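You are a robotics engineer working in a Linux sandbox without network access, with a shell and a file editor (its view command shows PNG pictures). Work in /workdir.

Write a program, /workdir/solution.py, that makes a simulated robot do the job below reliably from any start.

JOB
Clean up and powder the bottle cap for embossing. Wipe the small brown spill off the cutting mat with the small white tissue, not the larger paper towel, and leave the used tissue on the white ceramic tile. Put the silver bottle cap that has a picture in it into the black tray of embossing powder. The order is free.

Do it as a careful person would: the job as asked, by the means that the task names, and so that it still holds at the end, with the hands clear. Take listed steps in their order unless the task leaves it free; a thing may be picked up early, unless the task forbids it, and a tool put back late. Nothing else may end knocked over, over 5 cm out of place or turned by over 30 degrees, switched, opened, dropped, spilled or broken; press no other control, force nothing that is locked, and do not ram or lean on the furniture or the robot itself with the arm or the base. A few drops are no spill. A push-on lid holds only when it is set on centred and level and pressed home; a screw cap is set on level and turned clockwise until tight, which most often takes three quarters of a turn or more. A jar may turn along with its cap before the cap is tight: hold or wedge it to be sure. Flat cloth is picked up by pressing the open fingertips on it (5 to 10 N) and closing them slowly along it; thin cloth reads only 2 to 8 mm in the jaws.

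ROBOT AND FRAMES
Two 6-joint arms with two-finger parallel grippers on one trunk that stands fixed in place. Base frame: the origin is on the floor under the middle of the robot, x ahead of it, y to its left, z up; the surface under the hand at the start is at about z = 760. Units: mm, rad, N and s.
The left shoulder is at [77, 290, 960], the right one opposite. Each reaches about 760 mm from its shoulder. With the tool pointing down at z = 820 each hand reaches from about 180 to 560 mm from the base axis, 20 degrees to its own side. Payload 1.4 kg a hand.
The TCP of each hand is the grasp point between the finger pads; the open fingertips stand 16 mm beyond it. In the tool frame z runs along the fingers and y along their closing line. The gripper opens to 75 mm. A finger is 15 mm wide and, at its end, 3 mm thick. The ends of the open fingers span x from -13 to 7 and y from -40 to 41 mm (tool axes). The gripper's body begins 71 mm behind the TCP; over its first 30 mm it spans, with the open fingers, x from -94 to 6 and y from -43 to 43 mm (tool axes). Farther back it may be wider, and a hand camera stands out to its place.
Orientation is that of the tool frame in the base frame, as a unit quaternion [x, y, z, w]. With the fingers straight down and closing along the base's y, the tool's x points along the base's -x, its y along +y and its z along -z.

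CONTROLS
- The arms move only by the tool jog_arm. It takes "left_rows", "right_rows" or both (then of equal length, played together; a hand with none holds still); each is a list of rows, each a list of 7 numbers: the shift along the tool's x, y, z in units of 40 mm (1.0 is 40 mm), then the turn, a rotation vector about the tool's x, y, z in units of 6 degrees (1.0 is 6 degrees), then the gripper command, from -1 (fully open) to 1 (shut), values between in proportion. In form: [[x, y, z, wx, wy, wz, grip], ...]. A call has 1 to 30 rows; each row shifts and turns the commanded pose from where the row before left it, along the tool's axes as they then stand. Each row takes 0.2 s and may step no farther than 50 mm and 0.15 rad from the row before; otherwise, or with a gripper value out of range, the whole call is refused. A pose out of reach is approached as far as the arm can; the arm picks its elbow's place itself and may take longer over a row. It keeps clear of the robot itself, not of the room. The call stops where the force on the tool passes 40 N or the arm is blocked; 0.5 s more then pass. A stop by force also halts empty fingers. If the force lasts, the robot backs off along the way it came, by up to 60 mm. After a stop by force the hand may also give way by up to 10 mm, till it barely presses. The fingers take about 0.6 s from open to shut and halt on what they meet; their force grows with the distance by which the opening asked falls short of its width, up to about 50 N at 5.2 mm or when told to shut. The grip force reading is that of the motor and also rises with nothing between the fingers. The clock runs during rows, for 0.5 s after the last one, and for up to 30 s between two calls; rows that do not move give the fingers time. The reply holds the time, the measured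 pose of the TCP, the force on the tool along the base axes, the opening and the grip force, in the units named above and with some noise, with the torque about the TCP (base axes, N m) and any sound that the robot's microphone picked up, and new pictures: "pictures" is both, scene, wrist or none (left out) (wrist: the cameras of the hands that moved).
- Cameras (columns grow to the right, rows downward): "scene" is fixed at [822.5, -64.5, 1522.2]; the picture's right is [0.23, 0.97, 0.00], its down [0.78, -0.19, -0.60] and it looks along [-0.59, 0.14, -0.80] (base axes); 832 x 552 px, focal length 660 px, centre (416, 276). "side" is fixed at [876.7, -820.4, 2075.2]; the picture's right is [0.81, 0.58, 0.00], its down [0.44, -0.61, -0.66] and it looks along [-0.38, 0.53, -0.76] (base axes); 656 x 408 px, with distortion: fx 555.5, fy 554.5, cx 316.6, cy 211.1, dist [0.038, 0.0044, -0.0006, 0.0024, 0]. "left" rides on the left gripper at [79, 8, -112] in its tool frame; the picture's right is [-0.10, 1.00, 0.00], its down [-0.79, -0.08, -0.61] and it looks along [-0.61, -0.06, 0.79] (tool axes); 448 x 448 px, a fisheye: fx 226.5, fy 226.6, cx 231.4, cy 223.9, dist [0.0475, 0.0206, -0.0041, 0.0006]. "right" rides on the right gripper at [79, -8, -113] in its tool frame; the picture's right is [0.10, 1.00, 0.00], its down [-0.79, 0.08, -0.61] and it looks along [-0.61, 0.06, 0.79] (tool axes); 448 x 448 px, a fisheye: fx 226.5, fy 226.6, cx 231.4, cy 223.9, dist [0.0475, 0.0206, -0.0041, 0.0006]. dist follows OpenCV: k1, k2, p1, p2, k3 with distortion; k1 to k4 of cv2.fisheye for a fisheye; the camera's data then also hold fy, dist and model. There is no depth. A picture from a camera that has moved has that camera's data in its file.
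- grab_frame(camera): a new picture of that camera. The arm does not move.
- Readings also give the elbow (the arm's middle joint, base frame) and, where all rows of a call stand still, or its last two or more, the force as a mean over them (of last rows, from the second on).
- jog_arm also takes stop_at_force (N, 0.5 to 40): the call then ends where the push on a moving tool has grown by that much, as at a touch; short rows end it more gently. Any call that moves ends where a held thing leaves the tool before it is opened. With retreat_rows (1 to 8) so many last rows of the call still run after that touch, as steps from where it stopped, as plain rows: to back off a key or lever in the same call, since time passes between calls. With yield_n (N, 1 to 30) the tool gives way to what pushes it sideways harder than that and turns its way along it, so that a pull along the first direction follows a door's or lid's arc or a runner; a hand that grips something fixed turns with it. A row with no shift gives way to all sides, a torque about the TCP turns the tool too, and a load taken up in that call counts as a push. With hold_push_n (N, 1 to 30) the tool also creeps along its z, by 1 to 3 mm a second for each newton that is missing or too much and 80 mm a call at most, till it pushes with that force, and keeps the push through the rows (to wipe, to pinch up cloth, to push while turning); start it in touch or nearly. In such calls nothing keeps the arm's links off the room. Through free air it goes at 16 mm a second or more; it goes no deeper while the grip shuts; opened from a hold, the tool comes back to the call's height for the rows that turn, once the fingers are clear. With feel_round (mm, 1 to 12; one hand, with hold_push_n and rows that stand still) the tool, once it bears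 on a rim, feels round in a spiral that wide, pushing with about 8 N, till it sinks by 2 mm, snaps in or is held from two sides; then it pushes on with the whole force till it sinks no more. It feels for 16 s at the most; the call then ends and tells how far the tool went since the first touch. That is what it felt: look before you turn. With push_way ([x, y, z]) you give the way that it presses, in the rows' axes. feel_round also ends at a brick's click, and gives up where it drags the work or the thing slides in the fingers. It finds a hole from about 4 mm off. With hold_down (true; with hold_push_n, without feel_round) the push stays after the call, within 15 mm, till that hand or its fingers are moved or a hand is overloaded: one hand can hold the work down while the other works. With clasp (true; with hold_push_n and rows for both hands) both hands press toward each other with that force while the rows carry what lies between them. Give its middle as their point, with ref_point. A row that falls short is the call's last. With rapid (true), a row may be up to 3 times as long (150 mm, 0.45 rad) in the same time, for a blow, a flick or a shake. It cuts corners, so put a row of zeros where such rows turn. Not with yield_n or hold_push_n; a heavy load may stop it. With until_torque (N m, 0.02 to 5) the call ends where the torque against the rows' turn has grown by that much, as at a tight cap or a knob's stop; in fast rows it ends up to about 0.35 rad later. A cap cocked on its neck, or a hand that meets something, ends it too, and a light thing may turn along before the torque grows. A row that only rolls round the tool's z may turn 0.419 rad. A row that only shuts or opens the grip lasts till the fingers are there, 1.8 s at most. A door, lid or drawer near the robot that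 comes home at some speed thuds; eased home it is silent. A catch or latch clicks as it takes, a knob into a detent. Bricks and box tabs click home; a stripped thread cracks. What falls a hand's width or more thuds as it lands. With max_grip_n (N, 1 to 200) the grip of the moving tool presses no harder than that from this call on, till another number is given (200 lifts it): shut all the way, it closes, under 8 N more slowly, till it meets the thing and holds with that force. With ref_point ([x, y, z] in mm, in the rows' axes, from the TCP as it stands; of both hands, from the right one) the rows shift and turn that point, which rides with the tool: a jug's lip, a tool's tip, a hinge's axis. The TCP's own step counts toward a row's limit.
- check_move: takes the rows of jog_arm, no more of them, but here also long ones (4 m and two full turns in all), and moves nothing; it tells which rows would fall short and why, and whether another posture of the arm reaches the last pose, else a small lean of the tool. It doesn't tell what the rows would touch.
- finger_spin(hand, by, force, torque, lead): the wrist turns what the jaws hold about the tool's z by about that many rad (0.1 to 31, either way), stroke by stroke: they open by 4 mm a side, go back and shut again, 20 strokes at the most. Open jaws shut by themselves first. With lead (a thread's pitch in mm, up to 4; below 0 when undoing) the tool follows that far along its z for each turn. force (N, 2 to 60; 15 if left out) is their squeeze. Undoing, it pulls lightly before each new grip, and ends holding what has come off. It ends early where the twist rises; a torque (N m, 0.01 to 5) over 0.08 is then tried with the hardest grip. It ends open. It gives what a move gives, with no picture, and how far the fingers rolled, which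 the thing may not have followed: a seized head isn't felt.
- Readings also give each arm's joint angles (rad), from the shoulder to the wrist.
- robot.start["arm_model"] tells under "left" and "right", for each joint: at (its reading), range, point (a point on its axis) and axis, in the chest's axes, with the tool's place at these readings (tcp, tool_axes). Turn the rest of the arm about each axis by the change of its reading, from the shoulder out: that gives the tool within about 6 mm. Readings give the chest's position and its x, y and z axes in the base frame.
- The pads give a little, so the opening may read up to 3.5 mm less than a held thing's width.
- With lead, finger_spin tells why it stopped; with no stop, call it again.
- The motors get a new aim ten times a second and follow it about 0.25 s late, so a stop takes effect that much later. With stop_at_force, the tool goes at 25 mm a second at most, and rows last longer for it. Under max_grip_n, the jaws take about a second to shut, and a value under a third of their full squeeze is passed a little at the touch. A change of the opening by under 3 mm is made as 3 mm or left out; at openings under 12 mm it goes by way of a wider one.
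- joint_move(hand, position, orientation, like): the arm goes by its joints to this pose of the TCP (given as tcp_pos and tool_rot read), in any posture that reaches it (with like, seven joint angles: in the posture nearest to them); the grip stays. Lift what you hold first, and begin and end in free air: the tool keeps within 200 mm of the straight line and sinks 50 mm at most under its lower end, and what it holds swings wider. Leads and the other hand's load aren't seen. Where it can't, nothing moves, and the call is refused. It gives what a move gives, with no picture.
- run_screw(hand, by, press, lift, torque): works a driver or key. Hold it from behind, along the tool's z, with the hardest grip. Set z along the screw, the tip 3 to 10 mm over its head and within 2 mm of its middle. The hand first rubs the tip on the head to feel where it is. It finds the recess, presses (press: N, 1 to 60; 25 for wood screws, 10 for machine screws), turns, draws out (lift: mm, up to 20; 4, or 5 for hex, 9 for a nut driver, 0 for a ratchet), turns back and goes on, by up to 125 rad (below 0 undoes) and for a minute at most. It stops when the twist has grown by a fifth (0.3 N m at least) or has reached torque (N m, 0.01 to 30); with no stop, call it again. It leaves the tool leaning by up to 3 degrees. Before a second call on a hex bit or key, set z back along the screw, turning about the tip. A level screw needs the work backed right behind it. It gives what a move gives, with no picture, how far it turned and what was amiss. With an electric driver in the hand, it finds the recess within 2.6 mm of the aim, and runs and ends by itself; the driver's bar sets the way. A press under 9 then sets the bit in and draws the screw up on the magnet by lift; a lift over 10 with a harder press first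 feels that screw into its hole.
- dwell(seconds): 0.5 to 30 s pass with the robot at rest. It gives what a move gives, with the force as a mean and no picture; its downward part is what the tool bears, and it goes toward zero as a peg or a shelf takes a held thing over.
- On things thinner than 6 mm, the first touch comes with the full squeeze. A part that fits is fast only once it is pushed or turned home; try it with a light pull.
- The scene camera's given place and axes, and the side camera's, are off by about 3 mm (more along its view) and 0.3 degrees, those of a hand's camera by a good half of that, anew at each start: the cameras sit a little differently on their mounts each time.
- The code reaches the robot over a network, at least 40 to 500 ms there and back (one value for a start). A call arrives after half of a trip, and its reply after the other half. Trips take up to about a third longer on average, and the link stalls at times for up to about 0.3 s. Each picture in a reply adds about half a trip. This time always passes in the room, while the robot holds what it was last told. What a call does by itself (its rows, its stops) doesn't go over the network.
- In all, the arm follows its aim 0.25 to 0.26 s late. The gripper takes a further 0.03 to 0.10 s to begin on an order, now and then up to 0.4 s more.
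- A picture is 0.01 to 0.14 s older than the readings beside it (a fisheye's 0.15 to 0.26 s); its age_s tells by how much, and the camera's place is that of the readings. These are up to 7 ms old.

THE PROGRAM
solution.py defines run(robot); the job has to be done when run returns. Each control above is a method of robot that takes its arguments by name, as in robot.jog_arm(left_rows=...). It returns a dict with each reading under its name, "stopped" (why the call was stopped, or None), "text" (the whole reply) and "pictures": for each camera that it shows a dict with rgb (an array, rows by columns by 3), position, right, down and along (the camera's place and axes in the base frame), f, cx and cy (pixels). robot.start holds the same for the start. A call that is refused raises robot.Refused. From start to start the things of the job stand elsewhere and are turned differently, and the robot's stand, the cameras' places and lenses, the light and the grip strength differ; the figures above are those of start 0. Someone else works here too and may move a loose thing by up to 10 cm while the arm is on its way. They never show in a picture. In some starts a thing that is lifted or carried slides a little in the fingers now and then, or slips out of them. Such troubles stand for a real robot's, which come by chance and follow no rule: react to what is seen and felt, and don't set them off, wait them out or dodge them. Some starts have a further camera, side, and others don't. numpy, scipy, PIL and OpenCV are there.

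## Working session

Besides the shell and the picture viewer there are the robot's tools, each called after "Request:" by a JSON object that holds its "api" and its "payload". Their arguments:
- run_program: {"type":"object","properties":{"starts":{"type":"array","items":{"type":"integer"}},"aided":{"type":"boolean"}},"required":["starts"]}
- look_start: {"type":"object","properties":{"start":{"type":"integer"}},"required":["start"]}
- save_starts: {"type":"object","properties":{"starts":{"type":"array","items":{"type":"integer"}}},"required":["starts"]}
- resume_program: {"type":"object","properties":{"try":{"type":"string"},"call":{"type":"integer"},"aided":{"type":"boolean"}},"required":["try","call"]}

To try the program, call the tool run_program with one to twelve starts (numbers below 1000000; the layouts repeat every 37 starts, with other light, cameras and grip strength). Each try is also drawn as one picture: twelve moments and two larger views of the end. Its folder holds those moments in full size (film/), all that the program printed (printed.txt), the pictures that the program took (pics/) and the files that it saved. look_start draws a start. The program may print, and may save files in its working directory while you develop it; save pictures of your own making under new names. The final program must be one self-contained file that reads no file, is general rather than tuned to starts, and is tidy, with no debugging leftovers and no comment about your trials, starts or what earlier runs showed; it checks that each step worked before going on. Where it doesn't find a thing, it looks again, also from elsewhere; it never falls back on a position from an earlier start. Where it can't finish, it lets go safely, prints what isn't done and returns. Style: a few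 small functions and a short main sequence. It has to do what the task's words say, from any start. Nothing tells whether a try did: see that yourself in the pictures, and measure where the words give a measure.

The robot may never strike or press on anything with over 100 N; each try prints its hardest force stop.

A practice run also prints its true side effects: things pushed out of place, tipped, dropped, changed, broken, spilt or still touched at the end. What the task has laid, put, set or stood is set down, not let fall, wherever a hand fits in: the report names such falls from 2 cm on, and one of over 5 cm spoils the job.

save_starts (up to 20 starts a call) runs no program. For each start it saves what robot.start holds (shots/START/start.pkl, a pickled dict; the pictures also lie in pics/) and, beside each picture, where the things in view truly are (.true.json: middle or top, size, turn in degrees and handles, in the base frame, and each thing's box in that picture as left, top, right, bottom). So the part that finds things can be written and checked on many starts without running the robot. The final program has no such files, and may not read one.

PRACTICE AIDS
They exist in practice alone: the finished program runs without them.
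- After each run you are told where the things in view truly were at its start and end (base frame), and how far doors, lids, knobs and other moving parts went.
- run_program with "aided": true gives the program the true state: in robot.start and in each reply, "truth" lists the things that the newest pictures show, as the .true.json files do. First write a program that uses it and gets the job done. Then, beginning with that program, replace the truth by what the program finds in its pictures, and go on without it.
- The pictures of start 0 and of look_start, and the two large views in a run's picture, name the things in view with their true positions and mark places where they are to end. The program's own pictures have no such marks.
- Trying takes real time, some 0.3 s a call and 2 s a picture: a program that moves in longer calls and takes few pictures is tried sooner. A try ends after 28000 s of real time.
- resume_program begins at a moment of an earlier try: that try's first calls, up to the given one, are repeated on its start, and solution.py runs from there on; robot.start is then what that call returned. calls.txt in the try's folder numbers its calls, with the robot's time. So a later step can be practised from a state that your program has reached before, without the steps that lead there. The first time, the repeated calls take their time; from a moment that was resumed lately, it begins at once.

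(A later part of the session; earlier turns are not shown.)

View /workdir/dev/z0.png

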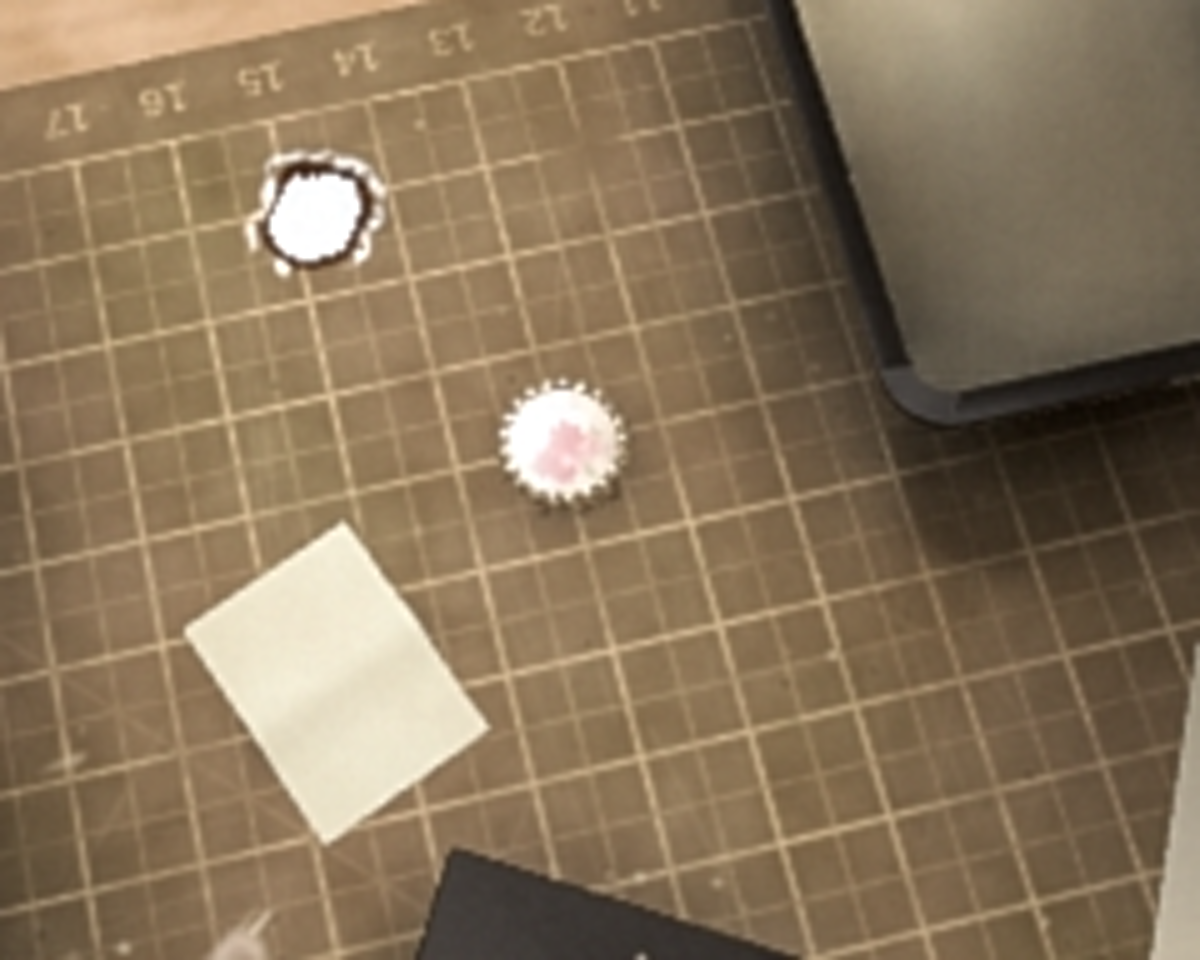

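View /workdir/dev/m0.png

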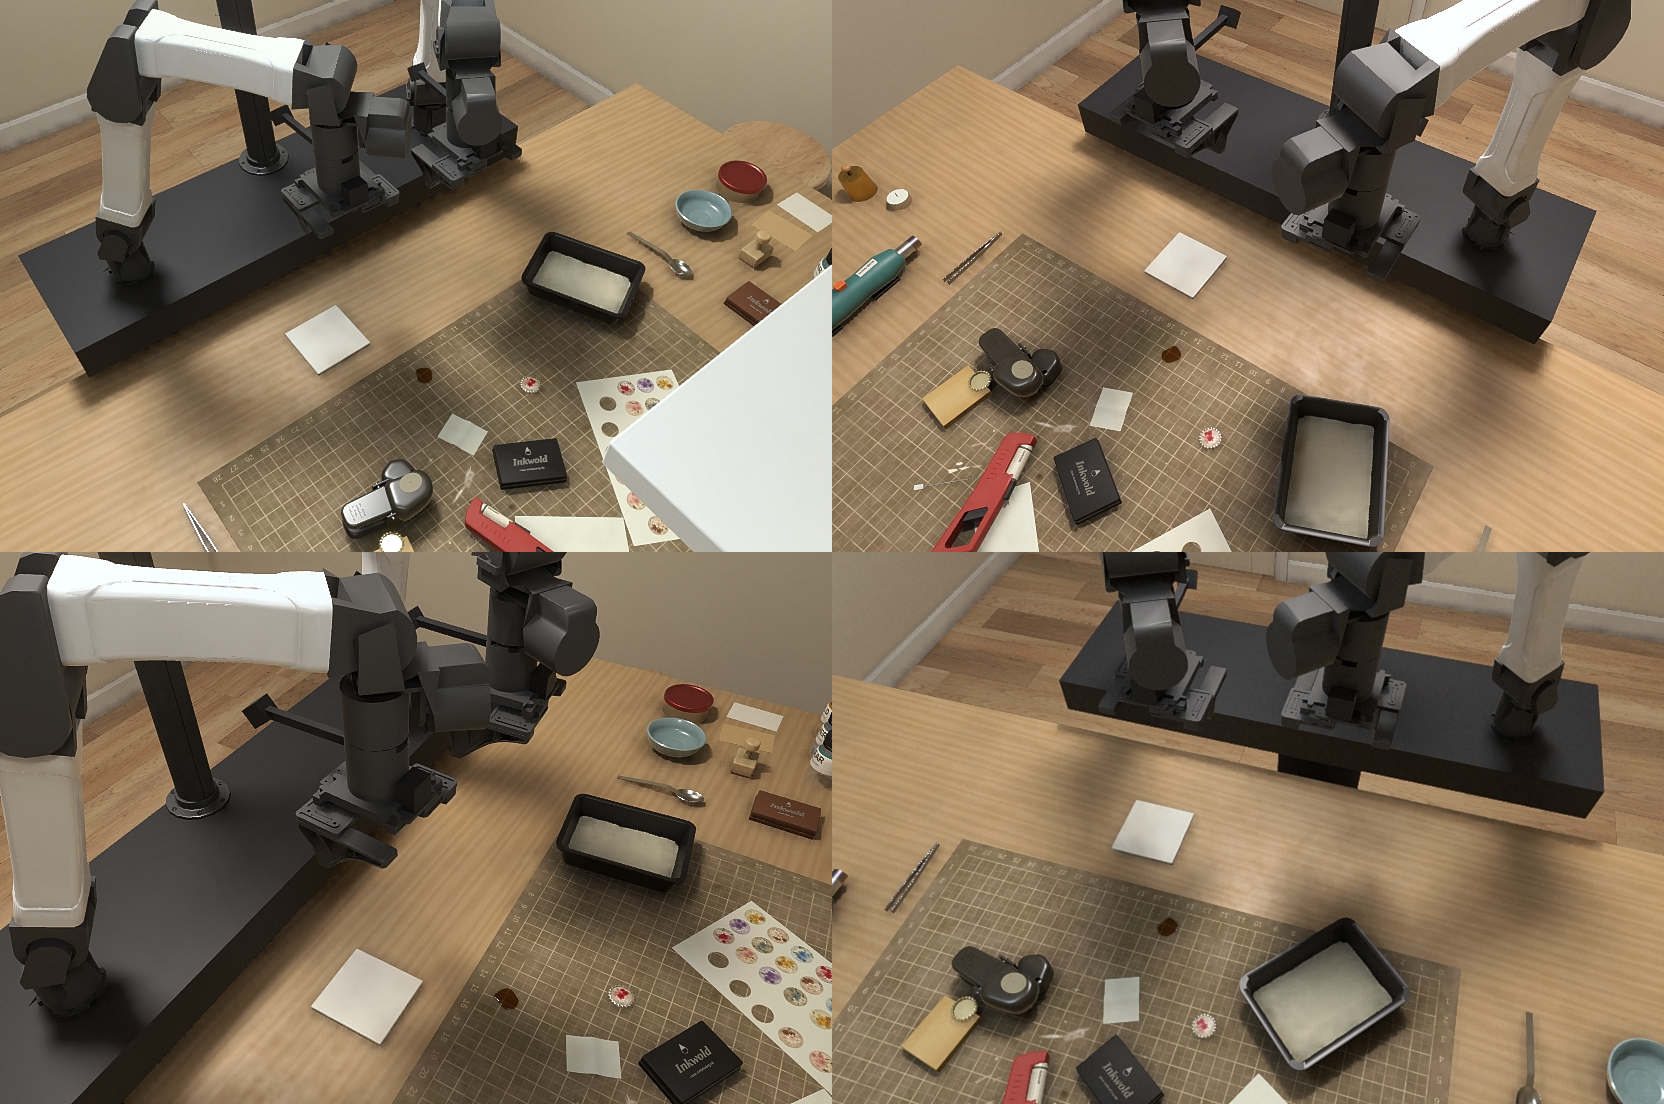

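View /workdir/dev/m4.png

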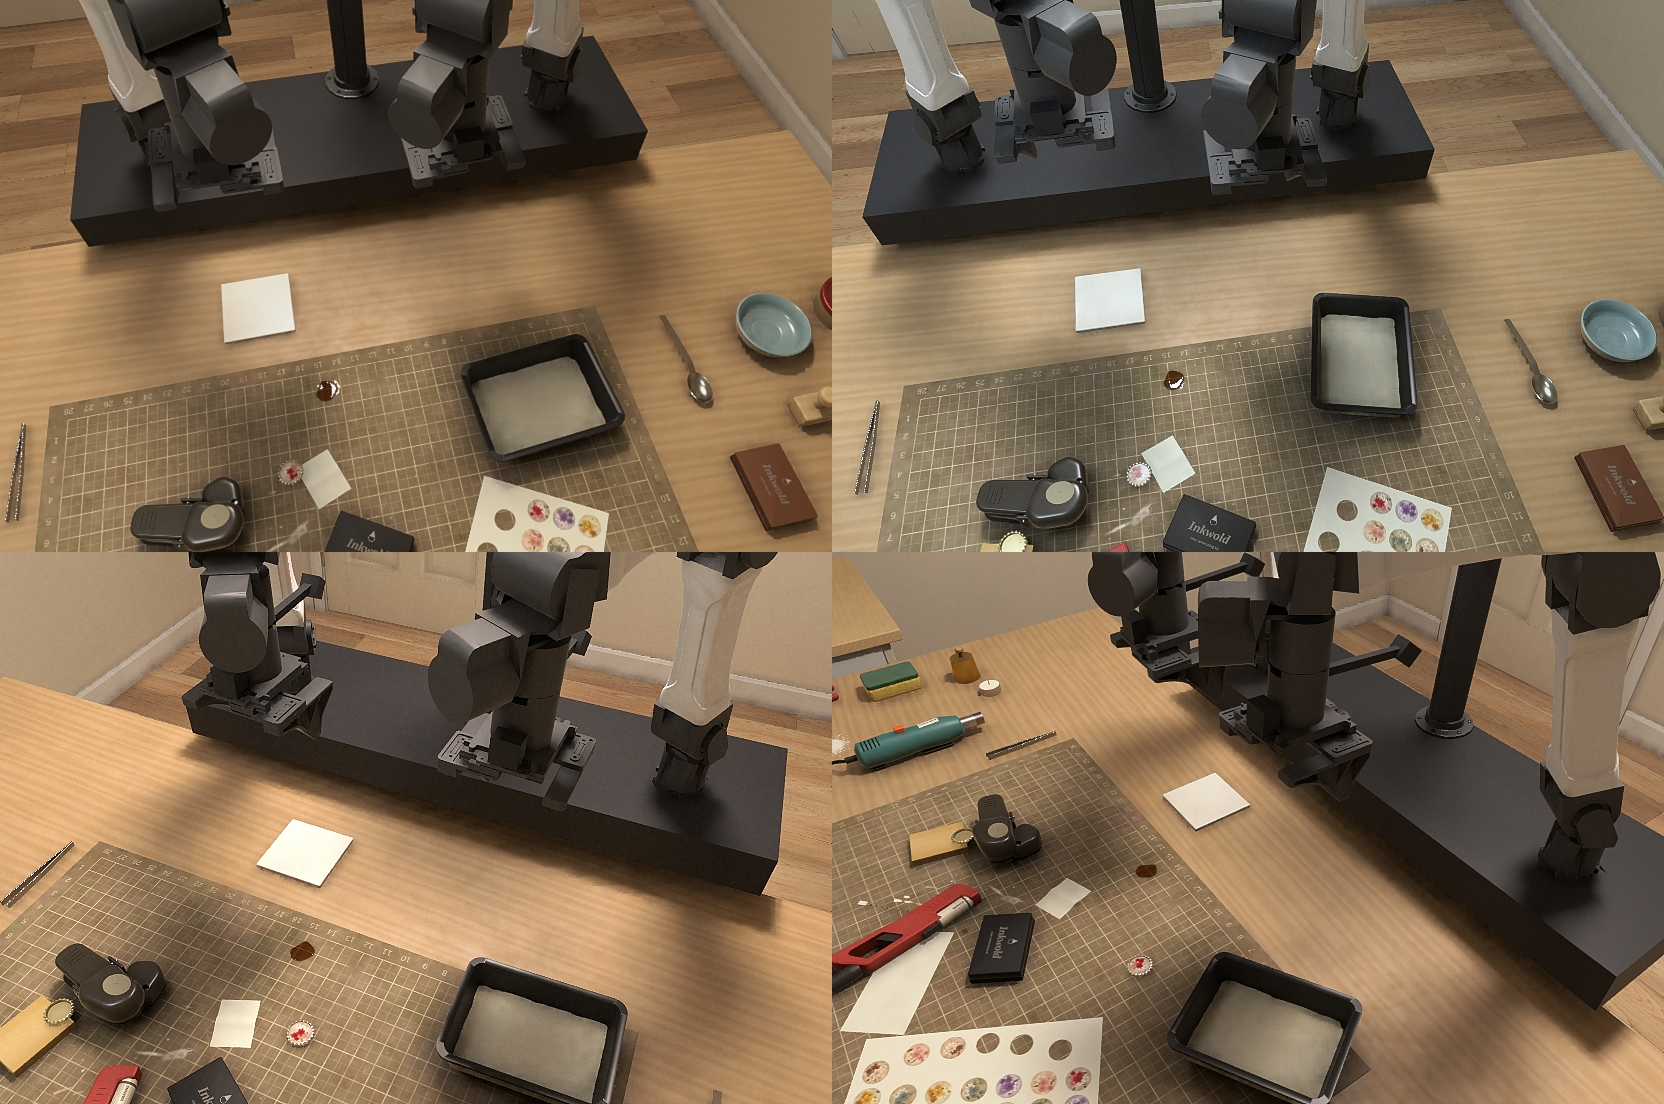

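```bash
cd /workdir; cat > dev/tab.py <<'E'
import json,glob,pickle,numpy as np
for i in range(37):
    T={}
    for f in glob.glob(f'shots/{i}/pics/*.true.json'):
        for t in json.load(open(f))['things']:
            if 'centre' in t: T[t['name']]=t
    s=pickle.load(open(f'shots/{i}/start.pkl','rb'))
    def c(n):
        t=T.get(n)
        if not t: return '-'
        return '%4d %4d %3d y%4s'%(*t['centre'],int(t['yaw']) if 'yaw' in t else '')
    p=s['pictures']
    print(i,'|',c('small tissue'),'|',c('picture bottle cap'),'|',c('powder tray'),'|',c('ceramic tile'),'|',c('ink pad lid'),'|',p['scene']['position'].round(),int(p['scene']['f']), 'side' in p, s['chest position'], sorted(set(T)-{'small tissue','picture bottle cap','powder tray','ceramic tile','punch lever','circle punch','tweezers','tweezers leaf','blank bottle cap','ink pad lid','embossing ink pad','wooden block'}))
E
python3 dev/tab.py; python3 -c "import cv2,scipy,numpy;print(cv2.__version__,scipy.__version__,numpy.__version__)"; python3 -c "import matplotlib"
```

```text
0 |  565  -39 763 y     |  523   26 764 y  -7 |  466  165 783 y  -1 |  300 -100 763 y -90 |  662    2 775 y  59 | [ 822.  -64. 1522.] 659 True [-0.1, 0.1, 960.0] []
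1 |  565  -39 763 y     |  564   98 764 y 133 |  473  301 783 y  25 |  300 -100 763 y -90 |  662    2 775 y  59 | [ 969. -440. 1748.] 758 True [0.0, -0.0, 960.1] []
2 |  565  -39 763 y     |  526  105 764 y -98 |  482  269 783 y-158 |  300 -100 763 y -90 | - | [ 767.  322. 1586.] 616 True [-0.1, 0.1, 960.0] ['teaspoon']
3 |  565  -39 763 y     |  569   52 764 y 103 |  494  290 783 y   6 |  300 -100 763 y -90 | - | [ 582. -462. 1461.] 661 True [0.0, -0.1, 959.9] ['teaspoon']
4 |  615 -139 763 y     |  618  -24 764 y -93 |  542  111 783 y 139 |  350 -200 763 y -90 | - | [ 858.  105. 1546.] 619 True [-0.1, -0.0, 960.0] []
5 |  565 -139 763 y     |  550 -178 764 y  56 |  529  149 783 y  95 |  300 -200 763 y -90 | - | [ 828.  -80. 1586.] 659 True [0.2, -0.2, 959.9] ['teaspoon']
6 |  565  -38 763 y     |  574  -75 764 y-139 |  469  235 783 y 166 |  300 -100 763 y -90 |  662    2 775 y  59 | [ 882.    6. 1553.] 651 True [0.1, -0.1, 959.8] []
7 |  565  -89 763 y     |  548  -15 764 y   6 |  463  224 783 y -88 |  300 -150 763 y -90 |  662  -48 775 y  59 | [ 875.  260. 1474.] 709 True [-0.1, 0.1, 959.8] ['teaspoon']
8 |  565  -89 763 y     |  535   70 764 y -95 |  470  241 783 y 121 |  300 -150 763 y -90 |  662  -48 775 y  59 | [ 718.  562. 1445.] 682 True [-0.0, 0.0, 959.9] ['teaspoon']
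9 |  565 -139 763 y     |  538 -173 764 y  48 |  493  101 783 y 112 |  300 -200 763 y -90 |  662  -98 775 y  59 | [ 800.  159. 1562.] 669 True [-0.0, -0.2, 959.9] []
10 |  565 -139 763 y     |  545 -175 764 y 119 |  473  168 783 y  49 |  300 -200 763 y -90 |  662  -98 775 y  59 | [ 818. -144. 1584.] 635 True [0.0, -0.1, 960.1] []
11 |  615  -39 763 y     |  525   86 764 y  19 |  537  297 783 y-172 |  350 -100 763 y -90 | - | [ 846. -360. 1402.] 653 True [0.0, -0.1, 960.0] []
12 |  565  -89 763 y     |  483   54 764 y-156 |  455  223 783 y  78 |  300 -150 763 y -90 |  662  -48 775 y  59 | [ 861.  173. 1517.] 699 True [-0.1, -0.0, 960.0] ['teaspoon']
13 |  565 -139 763 y     |  509  -43 764 y 138 |  481  161 783 y 125 |  300 -200 763 y -90 |  662  -98 775 y  59 | [ 828.   42. 1556.] 653 True [-0.0, 0.1, 960.0] ['teaspoon']
14 |  615 -139 763 y     |  597 -179 764 y-131 |  573  163 783 y -85 |  350 -200 763 y -90 | - | [ 941.  748. 1649.] 758 True [-0.0, 0.0, 960.3] []
15 |  565  -89 763 y     |  469   56 764 y  60 |  493  248 783 y 153 |  300 -150 763 y -90 |  662  -48 775 y  59 | [ 755. -802. 1579.] 758 True [0.2, 0.0, 959.8] ['teaspoon']
16 |  615 -139 763 y     |  620  -13 764 y -37 |  543  204 783 y  41 |  350 -200 763 y -90 | - | [ 828.  306. 1547.] 624 True [0.0, -0.0, 960.0] []
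17 |  565  -89 763 y     |  542  -31 764 y -77 |  486  194 783 y  74 |  300 -150 763 y -90 |  662  -48 775 y  59 | [ 295. -621. 1376.] 625 True [0.0, 0.1, 960.1] ['teaspoon']
18 |  565  -39 763 y     |  570   95 764 y -66 |  515  244 783 y -99 |  300 -100 763 y -90 |  662    2 775 y  59 | [ 418. -538. 1433.] 652 True [-0.2, -0.1, 959.9] []
19 |  565 -139 763 y     |  537  -95 764 y  27 |  471   67 783 y  96 |  300 -200 763 y -90 |  662  -98 775 y  59 | [ 708.  250. 1551.] 741 True [-0.0, 0.0, 959.9] []
20 |  615  -89 763 y     |  588   39 764 y  96 |  529  246 783 y  50 |  350 -150 763 y -90 | - | [ 913.  204. 1527.] 641 True [-0.1, -0.1, 960.0] []
21 |  565  -89 763 y     |  569   36 764 y -94 |  498  207 783 y -25 |  300 -150 763 y -90 |  662  -48 775 y  59 | [ 787. -425. 1388.] 667 True [0.0, 0.2, 960.0] ['teaspoon']
22 |  565 -139 763 y     |  544  -73 764 y-123 |  510   82 783 y -90 |  300 -200 763 y -90 |  662  -98 775 y  59 | [ 936. -603. 1703.] 758 True [0.1, 0.0, 960.1] []
23 |  565  -89 763 y     |  576  -32 764 y  29 |  493  211 783 y -47 |  300 -150 763 y -90 |  662  -48 775 y  59 | [ 865.  339. 1465.] 758 True [0.1, 0.0, 959.9] []
24 |  565  -89 763 y     |  465   45 764 y-114 |  482  238 783 y  96 |  300 -150 763 y -90 |  662  -48 775 y  59 | [ 506. -469. 1515.] 648 True [0.0, -0.1, 960.1] ['teaspoon']
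25 |  615  -39 763 y     |  583   15 764 y -45 |  542  156 783 y 137 |  350 -100 763 y -90 | - | [ 998. -529. 1676.] 758 True [-0.0, 0.0, 960.0] []
26 |  615 -139 763 y     |  604  -70 764 y 116 |  552  197 783 y  96 |  350 -200 763 y -90 | - | [ 656. -692. 1804.] 758 True [-0.2, 0.1, 960.1] []
27 |  615  -89 763 y     |  626  -45 764 y 173 |  524  200 783 y 175 |  350 -150 763 y -90 | - | [ 720.  436. 1538.] 747 True [-0.0, 0.1, 960.2] []
28 |  565  -89 763 y     |  507   18 764 y -83 |  473  198 783 y-164 |  300 -150 763 y -90 |  662  -48 775 y  59 | [  65.  660. 1377.] 758 True [-0.2, -0.0, 959.7] []
29 |  565  -89 763 y     |  568  -38 764 y  29 |  476  124 783 y   9 |  300 -150 763 y -90 |  662  -48 775 y  59 | [ 819.  453. 1346.] 758 True [0.1, -0.1, 959.8] []
30 |  615 -139 763 y     |  620  -84 764 y  24 |  529   77 783 y  74 |  350 -200 763 y -90 | - | [ 898. -468. 1336.] 687 True [0.0, 0.0, 960.0] []
31 |  565  -89 763 y     |  532  -38 764 y-117 |  514  139 783 y  -3 |  300 -150 763 y -90 |  662  -48 775 y  59 | [ 833.  469. 1831.] 758 True [0.1, -0.0, 960.2] []
32 |  565  -39 763 y     |  457   64 764 y  23 |  490  258 783 y  86 |  300 -100 763 y -90 | - | [ 352.  773. 1372.] 758 True [-0.0, 0.3, 959.9] []
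33 |  565  -89 763 y     |  480   20 764 y-171 |  493  225 783 y -58 |  300 -150 763 y -90 |  662  -48 775 y  59 | [ 250.  763. 1337.] 755 True [0.0, 0.1, 959.9] ['teaspoon']
34 |  615 -139 763 y     |  532  -17 764 y  48 |  526  197 783 y  60 |  350 -200 763 y -90 | - | [ 848. -139. 1569.] 630 True [0.1, 0.0, 959.9] []
35 |  565  -39 763 y     |  537    7 764 y  -5 |  488  189 783 y  77 |  300 -100 763 y -90 | - | [ 810.  227. 1532.] 654 True [0.0, 0.0, 959.9] []
36 |  565 -139 763 y     |  560  -45 764 y -31 |  475  180 783 y-155 |  300 -200 763 y -90 |  662  -98 775 y  59 | [ 738.  204. 1596.] 616 True [-0.0, 0.0, 960.0] []
4.12.0 1.16.1 2.3.5Traceback (most recent call last):
  File "<string>", line 1, in <module>
    import matplotlib
ModuleNotFoundError: No module named 'matplotlib'
```

```bash
cd /workdir; cat > dev/cam.py <<'E'
import cv2, numpy as np, pickle, json, glob
def project(pic, P):
    d=np.asarray(P,float)-pic['position']
    x,y,z=d@pic['right'],d@pic['down'],d@pic['along']
    k=pic.get('dist'); fy=pic.get('fy',pic['f'])
    if pic.get('model')=='fisheye':
        r=np.hypot(x,y)+1e-9; t=np.arctan2(r,z); t2=t*t
        s=t*(1+t2*(k[0]+t2*(k[1]+t2*(k[2]+t2*k[3]))))/r
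        u,v=x*s,y*s
    else:
        z=np.maximum(z,1e-3); u,v=x/z,y/z
        if k is not None:
            r2=u*u+v*v; s=1+r2*(k[0]+r2*(k[1]+r2*k[4]))
            u,v=u*s+2*k[2]*u*v+k[3]*(r2+2*u*u), v*s+k[2]*(r2+2*v*v)+2*k[3]*u*v
    return np.stack([pic['cx']+pic['f']*u,pic['cy']+fy*v],-1)
def top(pic,x0,x1,y0,y1,z=762,s=1.0):
    X,Y=np.meshgrid(np.arange(x0,x1,1/s),np.arange(y0,y1,1/s),indexing='ij')
    uv=project(pic,np.stack([X,Y,np.full_like(X,z)],-1)).astype(np.float32)
    return cv2.remap(pic['rgb'],uv[...,0],uv[...,1],cv2.INTER_CUBIC)
def load(i): return pickle.load(open(f'/workdir/shots/{i}/start.pkl','rb'))
def truth(i):
    T={}
    for f in glob.glob(f'/workdir/shots/{i}/pics/*.true.json'):
        for t in json.load(open(f))['things']:
            if 'centre' in t: T[t['name']]=t
    return T
def grid(ims,n):
    ims=list(ims)
    while len(ims)%n: ims.append(np.zeros_like(ims[0]))
    return np.vstack([np.hstack(ims[i:i+n]) for i in range(0,len(ims),n)])
def save(name,im): cv2.imwrite(name,im[...,::-1])
E
cat > dev/t1.py <<'E'
from cam import *
for name,rng in (('a',range(0,20)),('b',range(20,37))):
    ims=[]
    for i in rng:
        im=top(load(i)['pictures']['scene'],220,780,-330,420,s=0.52)
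        cv2.putText(im,str(i),(3,18),0,0.6,(255,255,0),2); ims.append(im)
    save(f'/workdir/dev/top_{name}.png',grid(ims,4 if name=='a' else 4))
E
cd dev; python3 t1.py
```

```text
(no output)
```

View /workdir/dev/top_a.png

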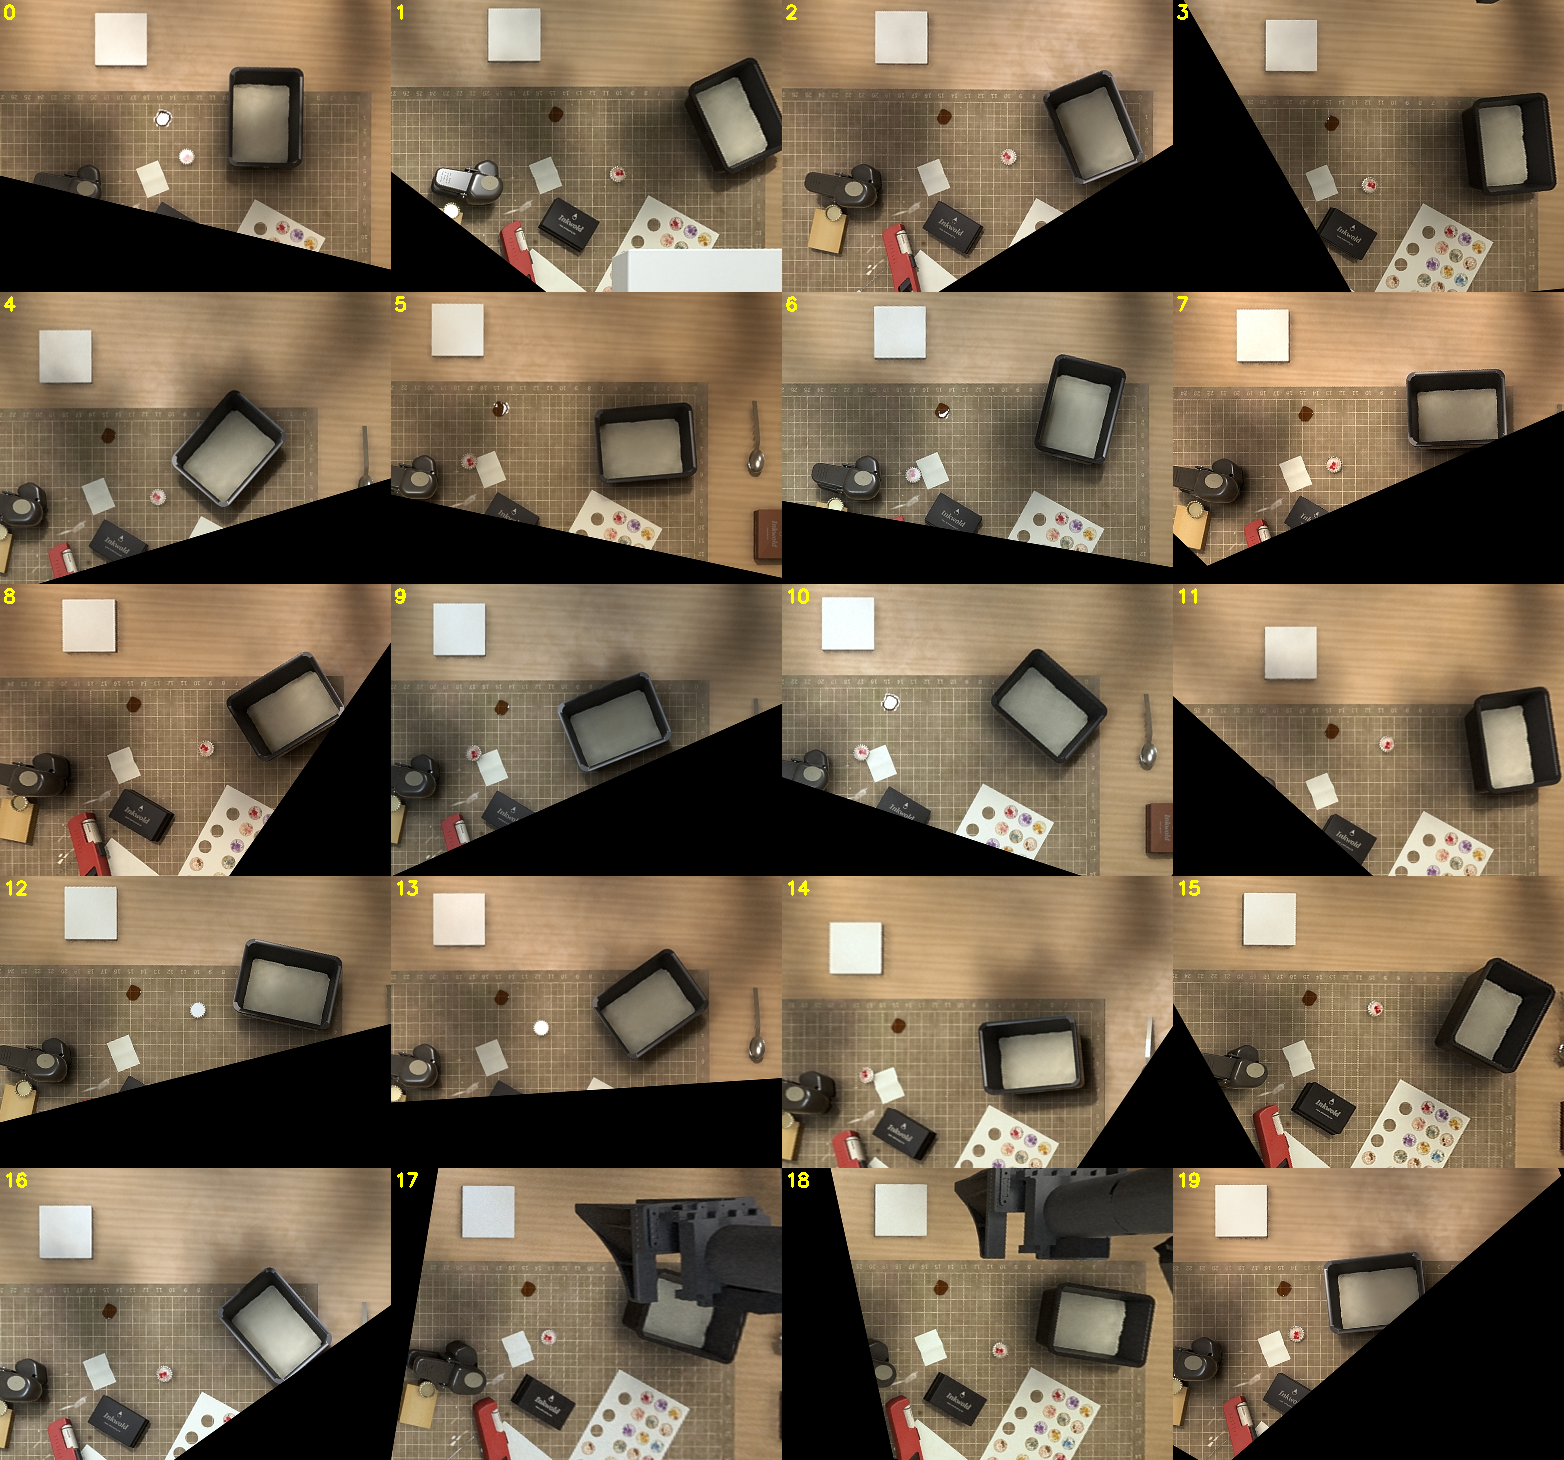

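View /workdir/dev/top_b.png

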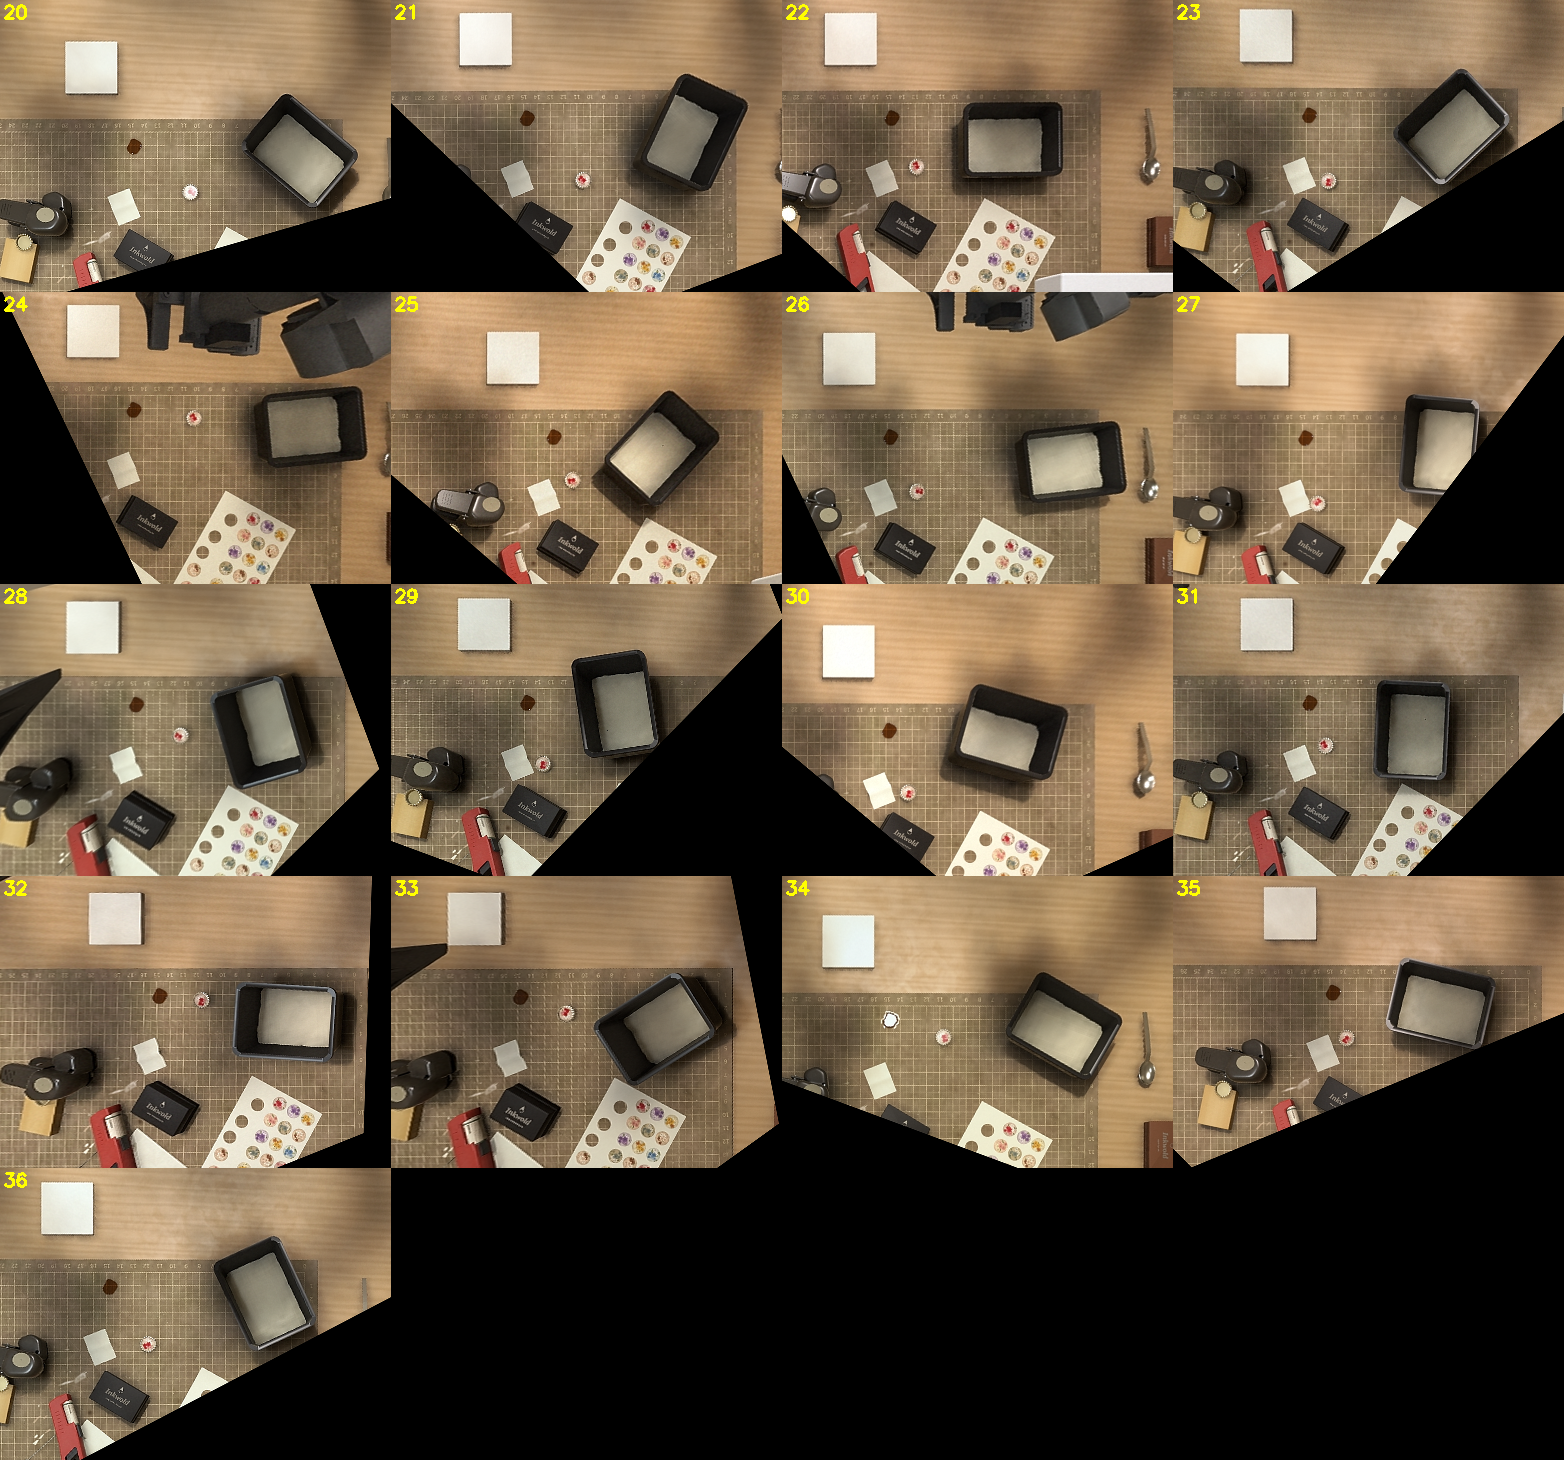

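```bash
cd /workdir/dev; cat > kin.py <<'E'
import numpy as np
from scipy.spatial.transform import Rotation as Rot
from scipy.optimize import least_squares
def fk(m,q,chest=np.array([0,0,960.])):
    R=np.eye(3); t=np.zeros(3)
    for a,p,q0,qi in zip(m['axis'],m['point'],m['at'],q):
        Ri=Rot.from_rotvec(np.array(a)*(qi-q0)).as_matrix(); p=np.array(p)
        t=t+R@(p-Ri@p); R=R@Ri
    return R@np.array(m['tcp'])+t+chest, R@np.array(m['tool_axes']).T
def pose(yaw,lean):
    return Rot.from_euler('ZY',[yaw,180-lean],degrees=True).as_matrix()
def ik(m,p,R,q0=None):
    idx=[0,1,3,4,5,6]; rg=np.array(m['range'])[idx]
    q=np.array(m['at'] if q0 is None else q0,float)
    def f(x):
        q[idx]=x; pp,RR=fk(m,q)
        return np.r_[pp-p,200*Rot.from_matrix(RR@R.T).as_rotvec()]
    r=least_squares(f,np.clip(q[idx],rg[:,0]+.01,rg[:,1]-.01),bounds=(rg[:,0],rg[:,1]))
    q[idx]=r.x
    return q.copy(),np.linalg.norm(r.fun)
if __name__=='__main__':
    from cam import *
    M=load(0)['arm_model']
    print(pose(0,30).round(2))
    for hand,p,yaws in (('right',(565,-39,778),(22,)),('right',(615,-39,778),(22,)),('right',(565,-139,778),(22,112,-68)),('left',(565,-39,778),(-68,)),('left',(615,-139,778),(-68,)),('left',(565,-139,778),(-68,)),('left',(618,-24,778),(-30,)),('left',(597,-179,778),(-42,)),('left',(530,77,785),(-25,)),('right',(530,77,785),(38,)),('right',(530,200,785),(46,)),('right',(300,-100,785),(22,)),('right',(450,-20,785),(22,))):
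        for yaw in yaws:
            for lean in (0,10,20,30,40,50,60):
                q,e=ik(M[hand],np.array(p,float),pose(yaw,lean))
                if e<1: print(hand,p,yaw,lean,q.round(2))
E
python3 kin.py
```

```text
[[-0.87  0.    0.5 ]
 [ 0.    1.    0.  ]
 [-0.5   0.   -0.87]]
right (565, -39, 778) 22 20 [0.48 1.32 0.   0.52 0.96 1.6  0.09]
right (565, -39, 778) 22 30 [0.48 1.05 0.   1.1  0.47 1.62 0.09]
right (565, -39, 778) 22 40 [0.49 0.93 0.   1.42 0.1  1.64 0.08]
right (565, -39, 778) 22 50 [ 0.5   0.87  0.    1.65 -0.25  1.66  0.07]
right (565, -39, 778) 22 60 [ 0.5   0.87  0.    1.82 -0.59  1.67  0.06]
right (615, -39, 778) 22 30 [0.44 1.38 0.   0.44 0.8  1.6  0.05]
right (615, -39, 778) 22 40 [0.45 1.11 0.   1.06 0.28 1.61 0.05]
right (615, -39, 778) 22 50 [ 0.45  1.01  0.    1.36 -0.1   1.62  0.04]
right (615, -39, 778) 22 60 [ 0.45  0.99  0.    1.56 -0.45  1.63  0.03]
right (565, -139, 778) 22 10 [ 0.31  1.39  0.    0.35  1.22  1.56 -0.07]
right (565, -139, 778) 22 20 [ 0.31  1.04  0.    1.06  0.69  1.54 -0.07]
right (565, -139, 778) 22 30 [ 0.3   0.89  0.    1.41  0.32  1.53 -0.07]
right (565, -139, 778) 22 40 [ 0.3   0.8   0.    1.66 -0.02  1.51 -0.07]
right (565, -139, 778) 22 50 [ 0.29  0.76  0.    1.87 -0.36  1.5  -0.06]
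right (565, -139, 778) 22 60 [ 0.29  0.78  0.    2.02 -0.7   1.49 -0.05]
right (565, -139, 778) 112 0 [ 0.39  1.33  0.    0.5   1.31  1.57 -1.56]
right (565, -139, 778) 112 10 [ 0.34  1.35  0.    0.44  1.36  1.4  -1.62]
right (565, -139, 778) -68 10 [0.28 1.35 0.   0.43 1.34 1.74 1.47]
right (565, -139, 778) -68 20 [0.34 1.32 0.   0.5  1.3  1.92 1.52]
right (565, -139, 778) -68 30 [0.39 1.34 0.   0.49 1.32 2.09 1.58]
right (565, -139, 778) -68 40 [0.45 1.43 0.   0.33 1.43 2.27 1.65]
left (565, -39, 778) -68 40 [ 0.52  1.18  0.    0.88  0.49  1.16 -0.55]
left (565, -39, 778) -68 50 [ 0.49  1.08  0.    1.19  0.14  1.05 -0.5 ]
left (565, -39, 778) -68 60 [ 0.46  1.05  0.    1.39 -0.21  0.96 -0.42]
left (565, -139, 778) -68 50 [ 0.64  1.4   0.    0.55  0.4   1.16 -0.37]
left (565, -139, 778) -68 60 [ 0.62  1.26  0.    0.97 -0.05  1.08 -0.31]
left (618, -24, 778) -30 40 [0.53 1.31 0.   0.65 0.48 1.57 0.  ]
left (618, -24, 778) -30 50 [0.53 1.14 0.   1.1  0.03 1.57 0.  ]
left (618, -24, 778) -30 60 [ 0.53  1.09  0.    1.34 -0.34  1.57  0.  ]
left (597, -179, 778) -42 60 [ 0.73  1.53  0.    0.42  0.14  1.57 -0.  ]
left (530, 77, 785) -25 10 [0.44 1.24 0.   0.63 1.1  1.57 0.01]
left (530, 77, 785) -25 20 [0.44 0.99 0.   1.15 0.66 1.57 0.01]
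left (530, 77, 785) -25 30 [0.44 0.84 0.   1.47 0.31 1.57 0.01]
left (530, 77, 785) -25 40 [ 0.44  0.75  0.    1.72 -0.03  1.58  0.01]
left (530, 77, 785) -25 50 [ 0.44  0.72  0.    1.92 -0.37  1.58  0.01]
left (530, 77, 785) -25 60 [ 0.44  0.74  0.    2.07 -0.72  1.58  0.  ]
right (530, 77, 785) 38 30 [0.68 1.24 0.   0.69 0.69 1.58 0.01]
right (530, 77, 785) 38 40 [0.68 1.04 0.   1.15 0.25 1.58 0.01]
right (530, 77, 785) 38 50 [ 0.68  0.96  0.    1.43 -0.12  1.58  0.01]
right (530, 77, 785) 38 60 [ 0.68  0.94  0.    1.63 -0.47  1.58  0.01]
right (530, 200, 785) 46 50 [0.82 1.4  0.   0.54 0.33 1.58 0.01]
right (530, 200, 785) 46 60 [ 0.82  1.24  0.    0.99 -0.14  1.58  0.01]
right (300, -100, 785) 22 0 [0.66 0.55 0.   1.94 0.65 1.57 0.27]
right (300, -100, 785) 22 10 [0.68 0.42 0.   2.13 0.42 1.62 0.29]
right (300, -100, 785) 22 20 [0.71 0.31 0.   2.32 0.18 1.68 0.31]
right (300, -100, 785) 22 30 [ 0.75  0.24  0.    2.49 -0.08  1.75  0.32]
right (300, -100, 785) 22 40 [ 0.79  0.21  0.    2.66 -0.38  1.83  0.32]
right (300, -100, 785) 22 50 [ 0.83  0.26  0.    2.81 -0.74  1.91  0.3 ]
right (300, -100, 785) 22 60 [ 0.88  0.44  0.    2.92 -1.21  2.    0.27]
right (450, -20, 785) 22 0 [0.6  1.26 0.   0.62 1.27 1.57 0.22]
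right (450, -20, 785) 22 10 [0.62 0.99 0.   1.12 0.86 1.61 0.23]
right (450, -20, 785) 22 20 [0.63 0.83 0.   1.44 0.53 1.65 0.23]
right (450, -20, 785) 22 30 [0.65 0.72 0.   1.7  0.22 1.7  0.23]
right (450, -20, 785) 22 40 [ 0.66  0.65  0.    1.92 -0.1   1.75  0.22]
right (450, -20, 785) 22 50 [ 0.68  0.63  0.    2.1  -0.43  1.8   0.2 ]
right (450, -20, 785) 22 60 [ 0.7   0.66  0.    2.24 -0.78  1.85  0.16]
```

```bash
cd /workdir/dev; python3 -c "
from cam import *
ims=[]
for i in (0,3):
    p=load(i)['pictures']
    ims+= [cv2.resize(p[c]['rgb'],None,fx=1.7,fy=1.7,interpolation=cv2.INTER_CUBIC) for c in ('right',)]
save('h.png',grid(ims,2))
for i in range(0,37,3):
    p=load(i)['pictures']['right']; print(i,p['f'],p['cx'],p['cy'],p['dist'],p['rgb'].shape,p.get('model'))
"
```

```text
0 226.5 231.4 223.9 [ 0.0475  0.0206 -0.0041  0.0006] (448, 448, 3) fisheye
3 226.5 231.4 223.9 [ 0.0475  0.0206 -0.0041  0.0006] (448, 448, 3) fisheye
6 226.5 231.4 223.9 [ 0.0475  0.0206 -0.0041  0.0006] (448, 448, 3) fisheye
9 226.5 231.4 223.9 [ 0.0475  0.0206 -0.0041  0.0006] (448, 448, 3) fisheye
12 226.5 231.4 223.9 [ 0.0475  0.0206 -0.0041  0.0006] (448, 448, 3) fisheye
15 226.5 231.4 223.9 [ 0.0475  0.0206 -0.0041  0.0006] (448, 448, 3) fisheye
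18 226.5 231.4 223.9 [ 0.0475  0.0206 -0.0041  0.0006] (448, 448, 3) fisheye
21 226.5 231.4 223.9 [ 0.0475  0.0206 -0.0041  0.0006] (448, 448, 3) fisheye
24 226.5 231.4 223.9 [ 0.0475  0.0206 -0.0041  0.0006] (448, 448, 3) fisheye
27 226.5 231.4 223.9 [ 0.0475  0.0206 -0.0041  0.0006] (448, 448, 3) fisheye
30 226.5 231.4 223.9 [ 0.0475  0.0206 -0.0041  0.0006] (448, 448, 3) fisheye
33 226.5 231.4 223.9 [ 0.0475  0.0206 -0.0041  0.0006] (448, 448, 3) fisheye
36 226.5 231.4 223.9 [ 0.0475  0.0206 -0.0041  0.0006] (448, 448, 3) fisheye
```

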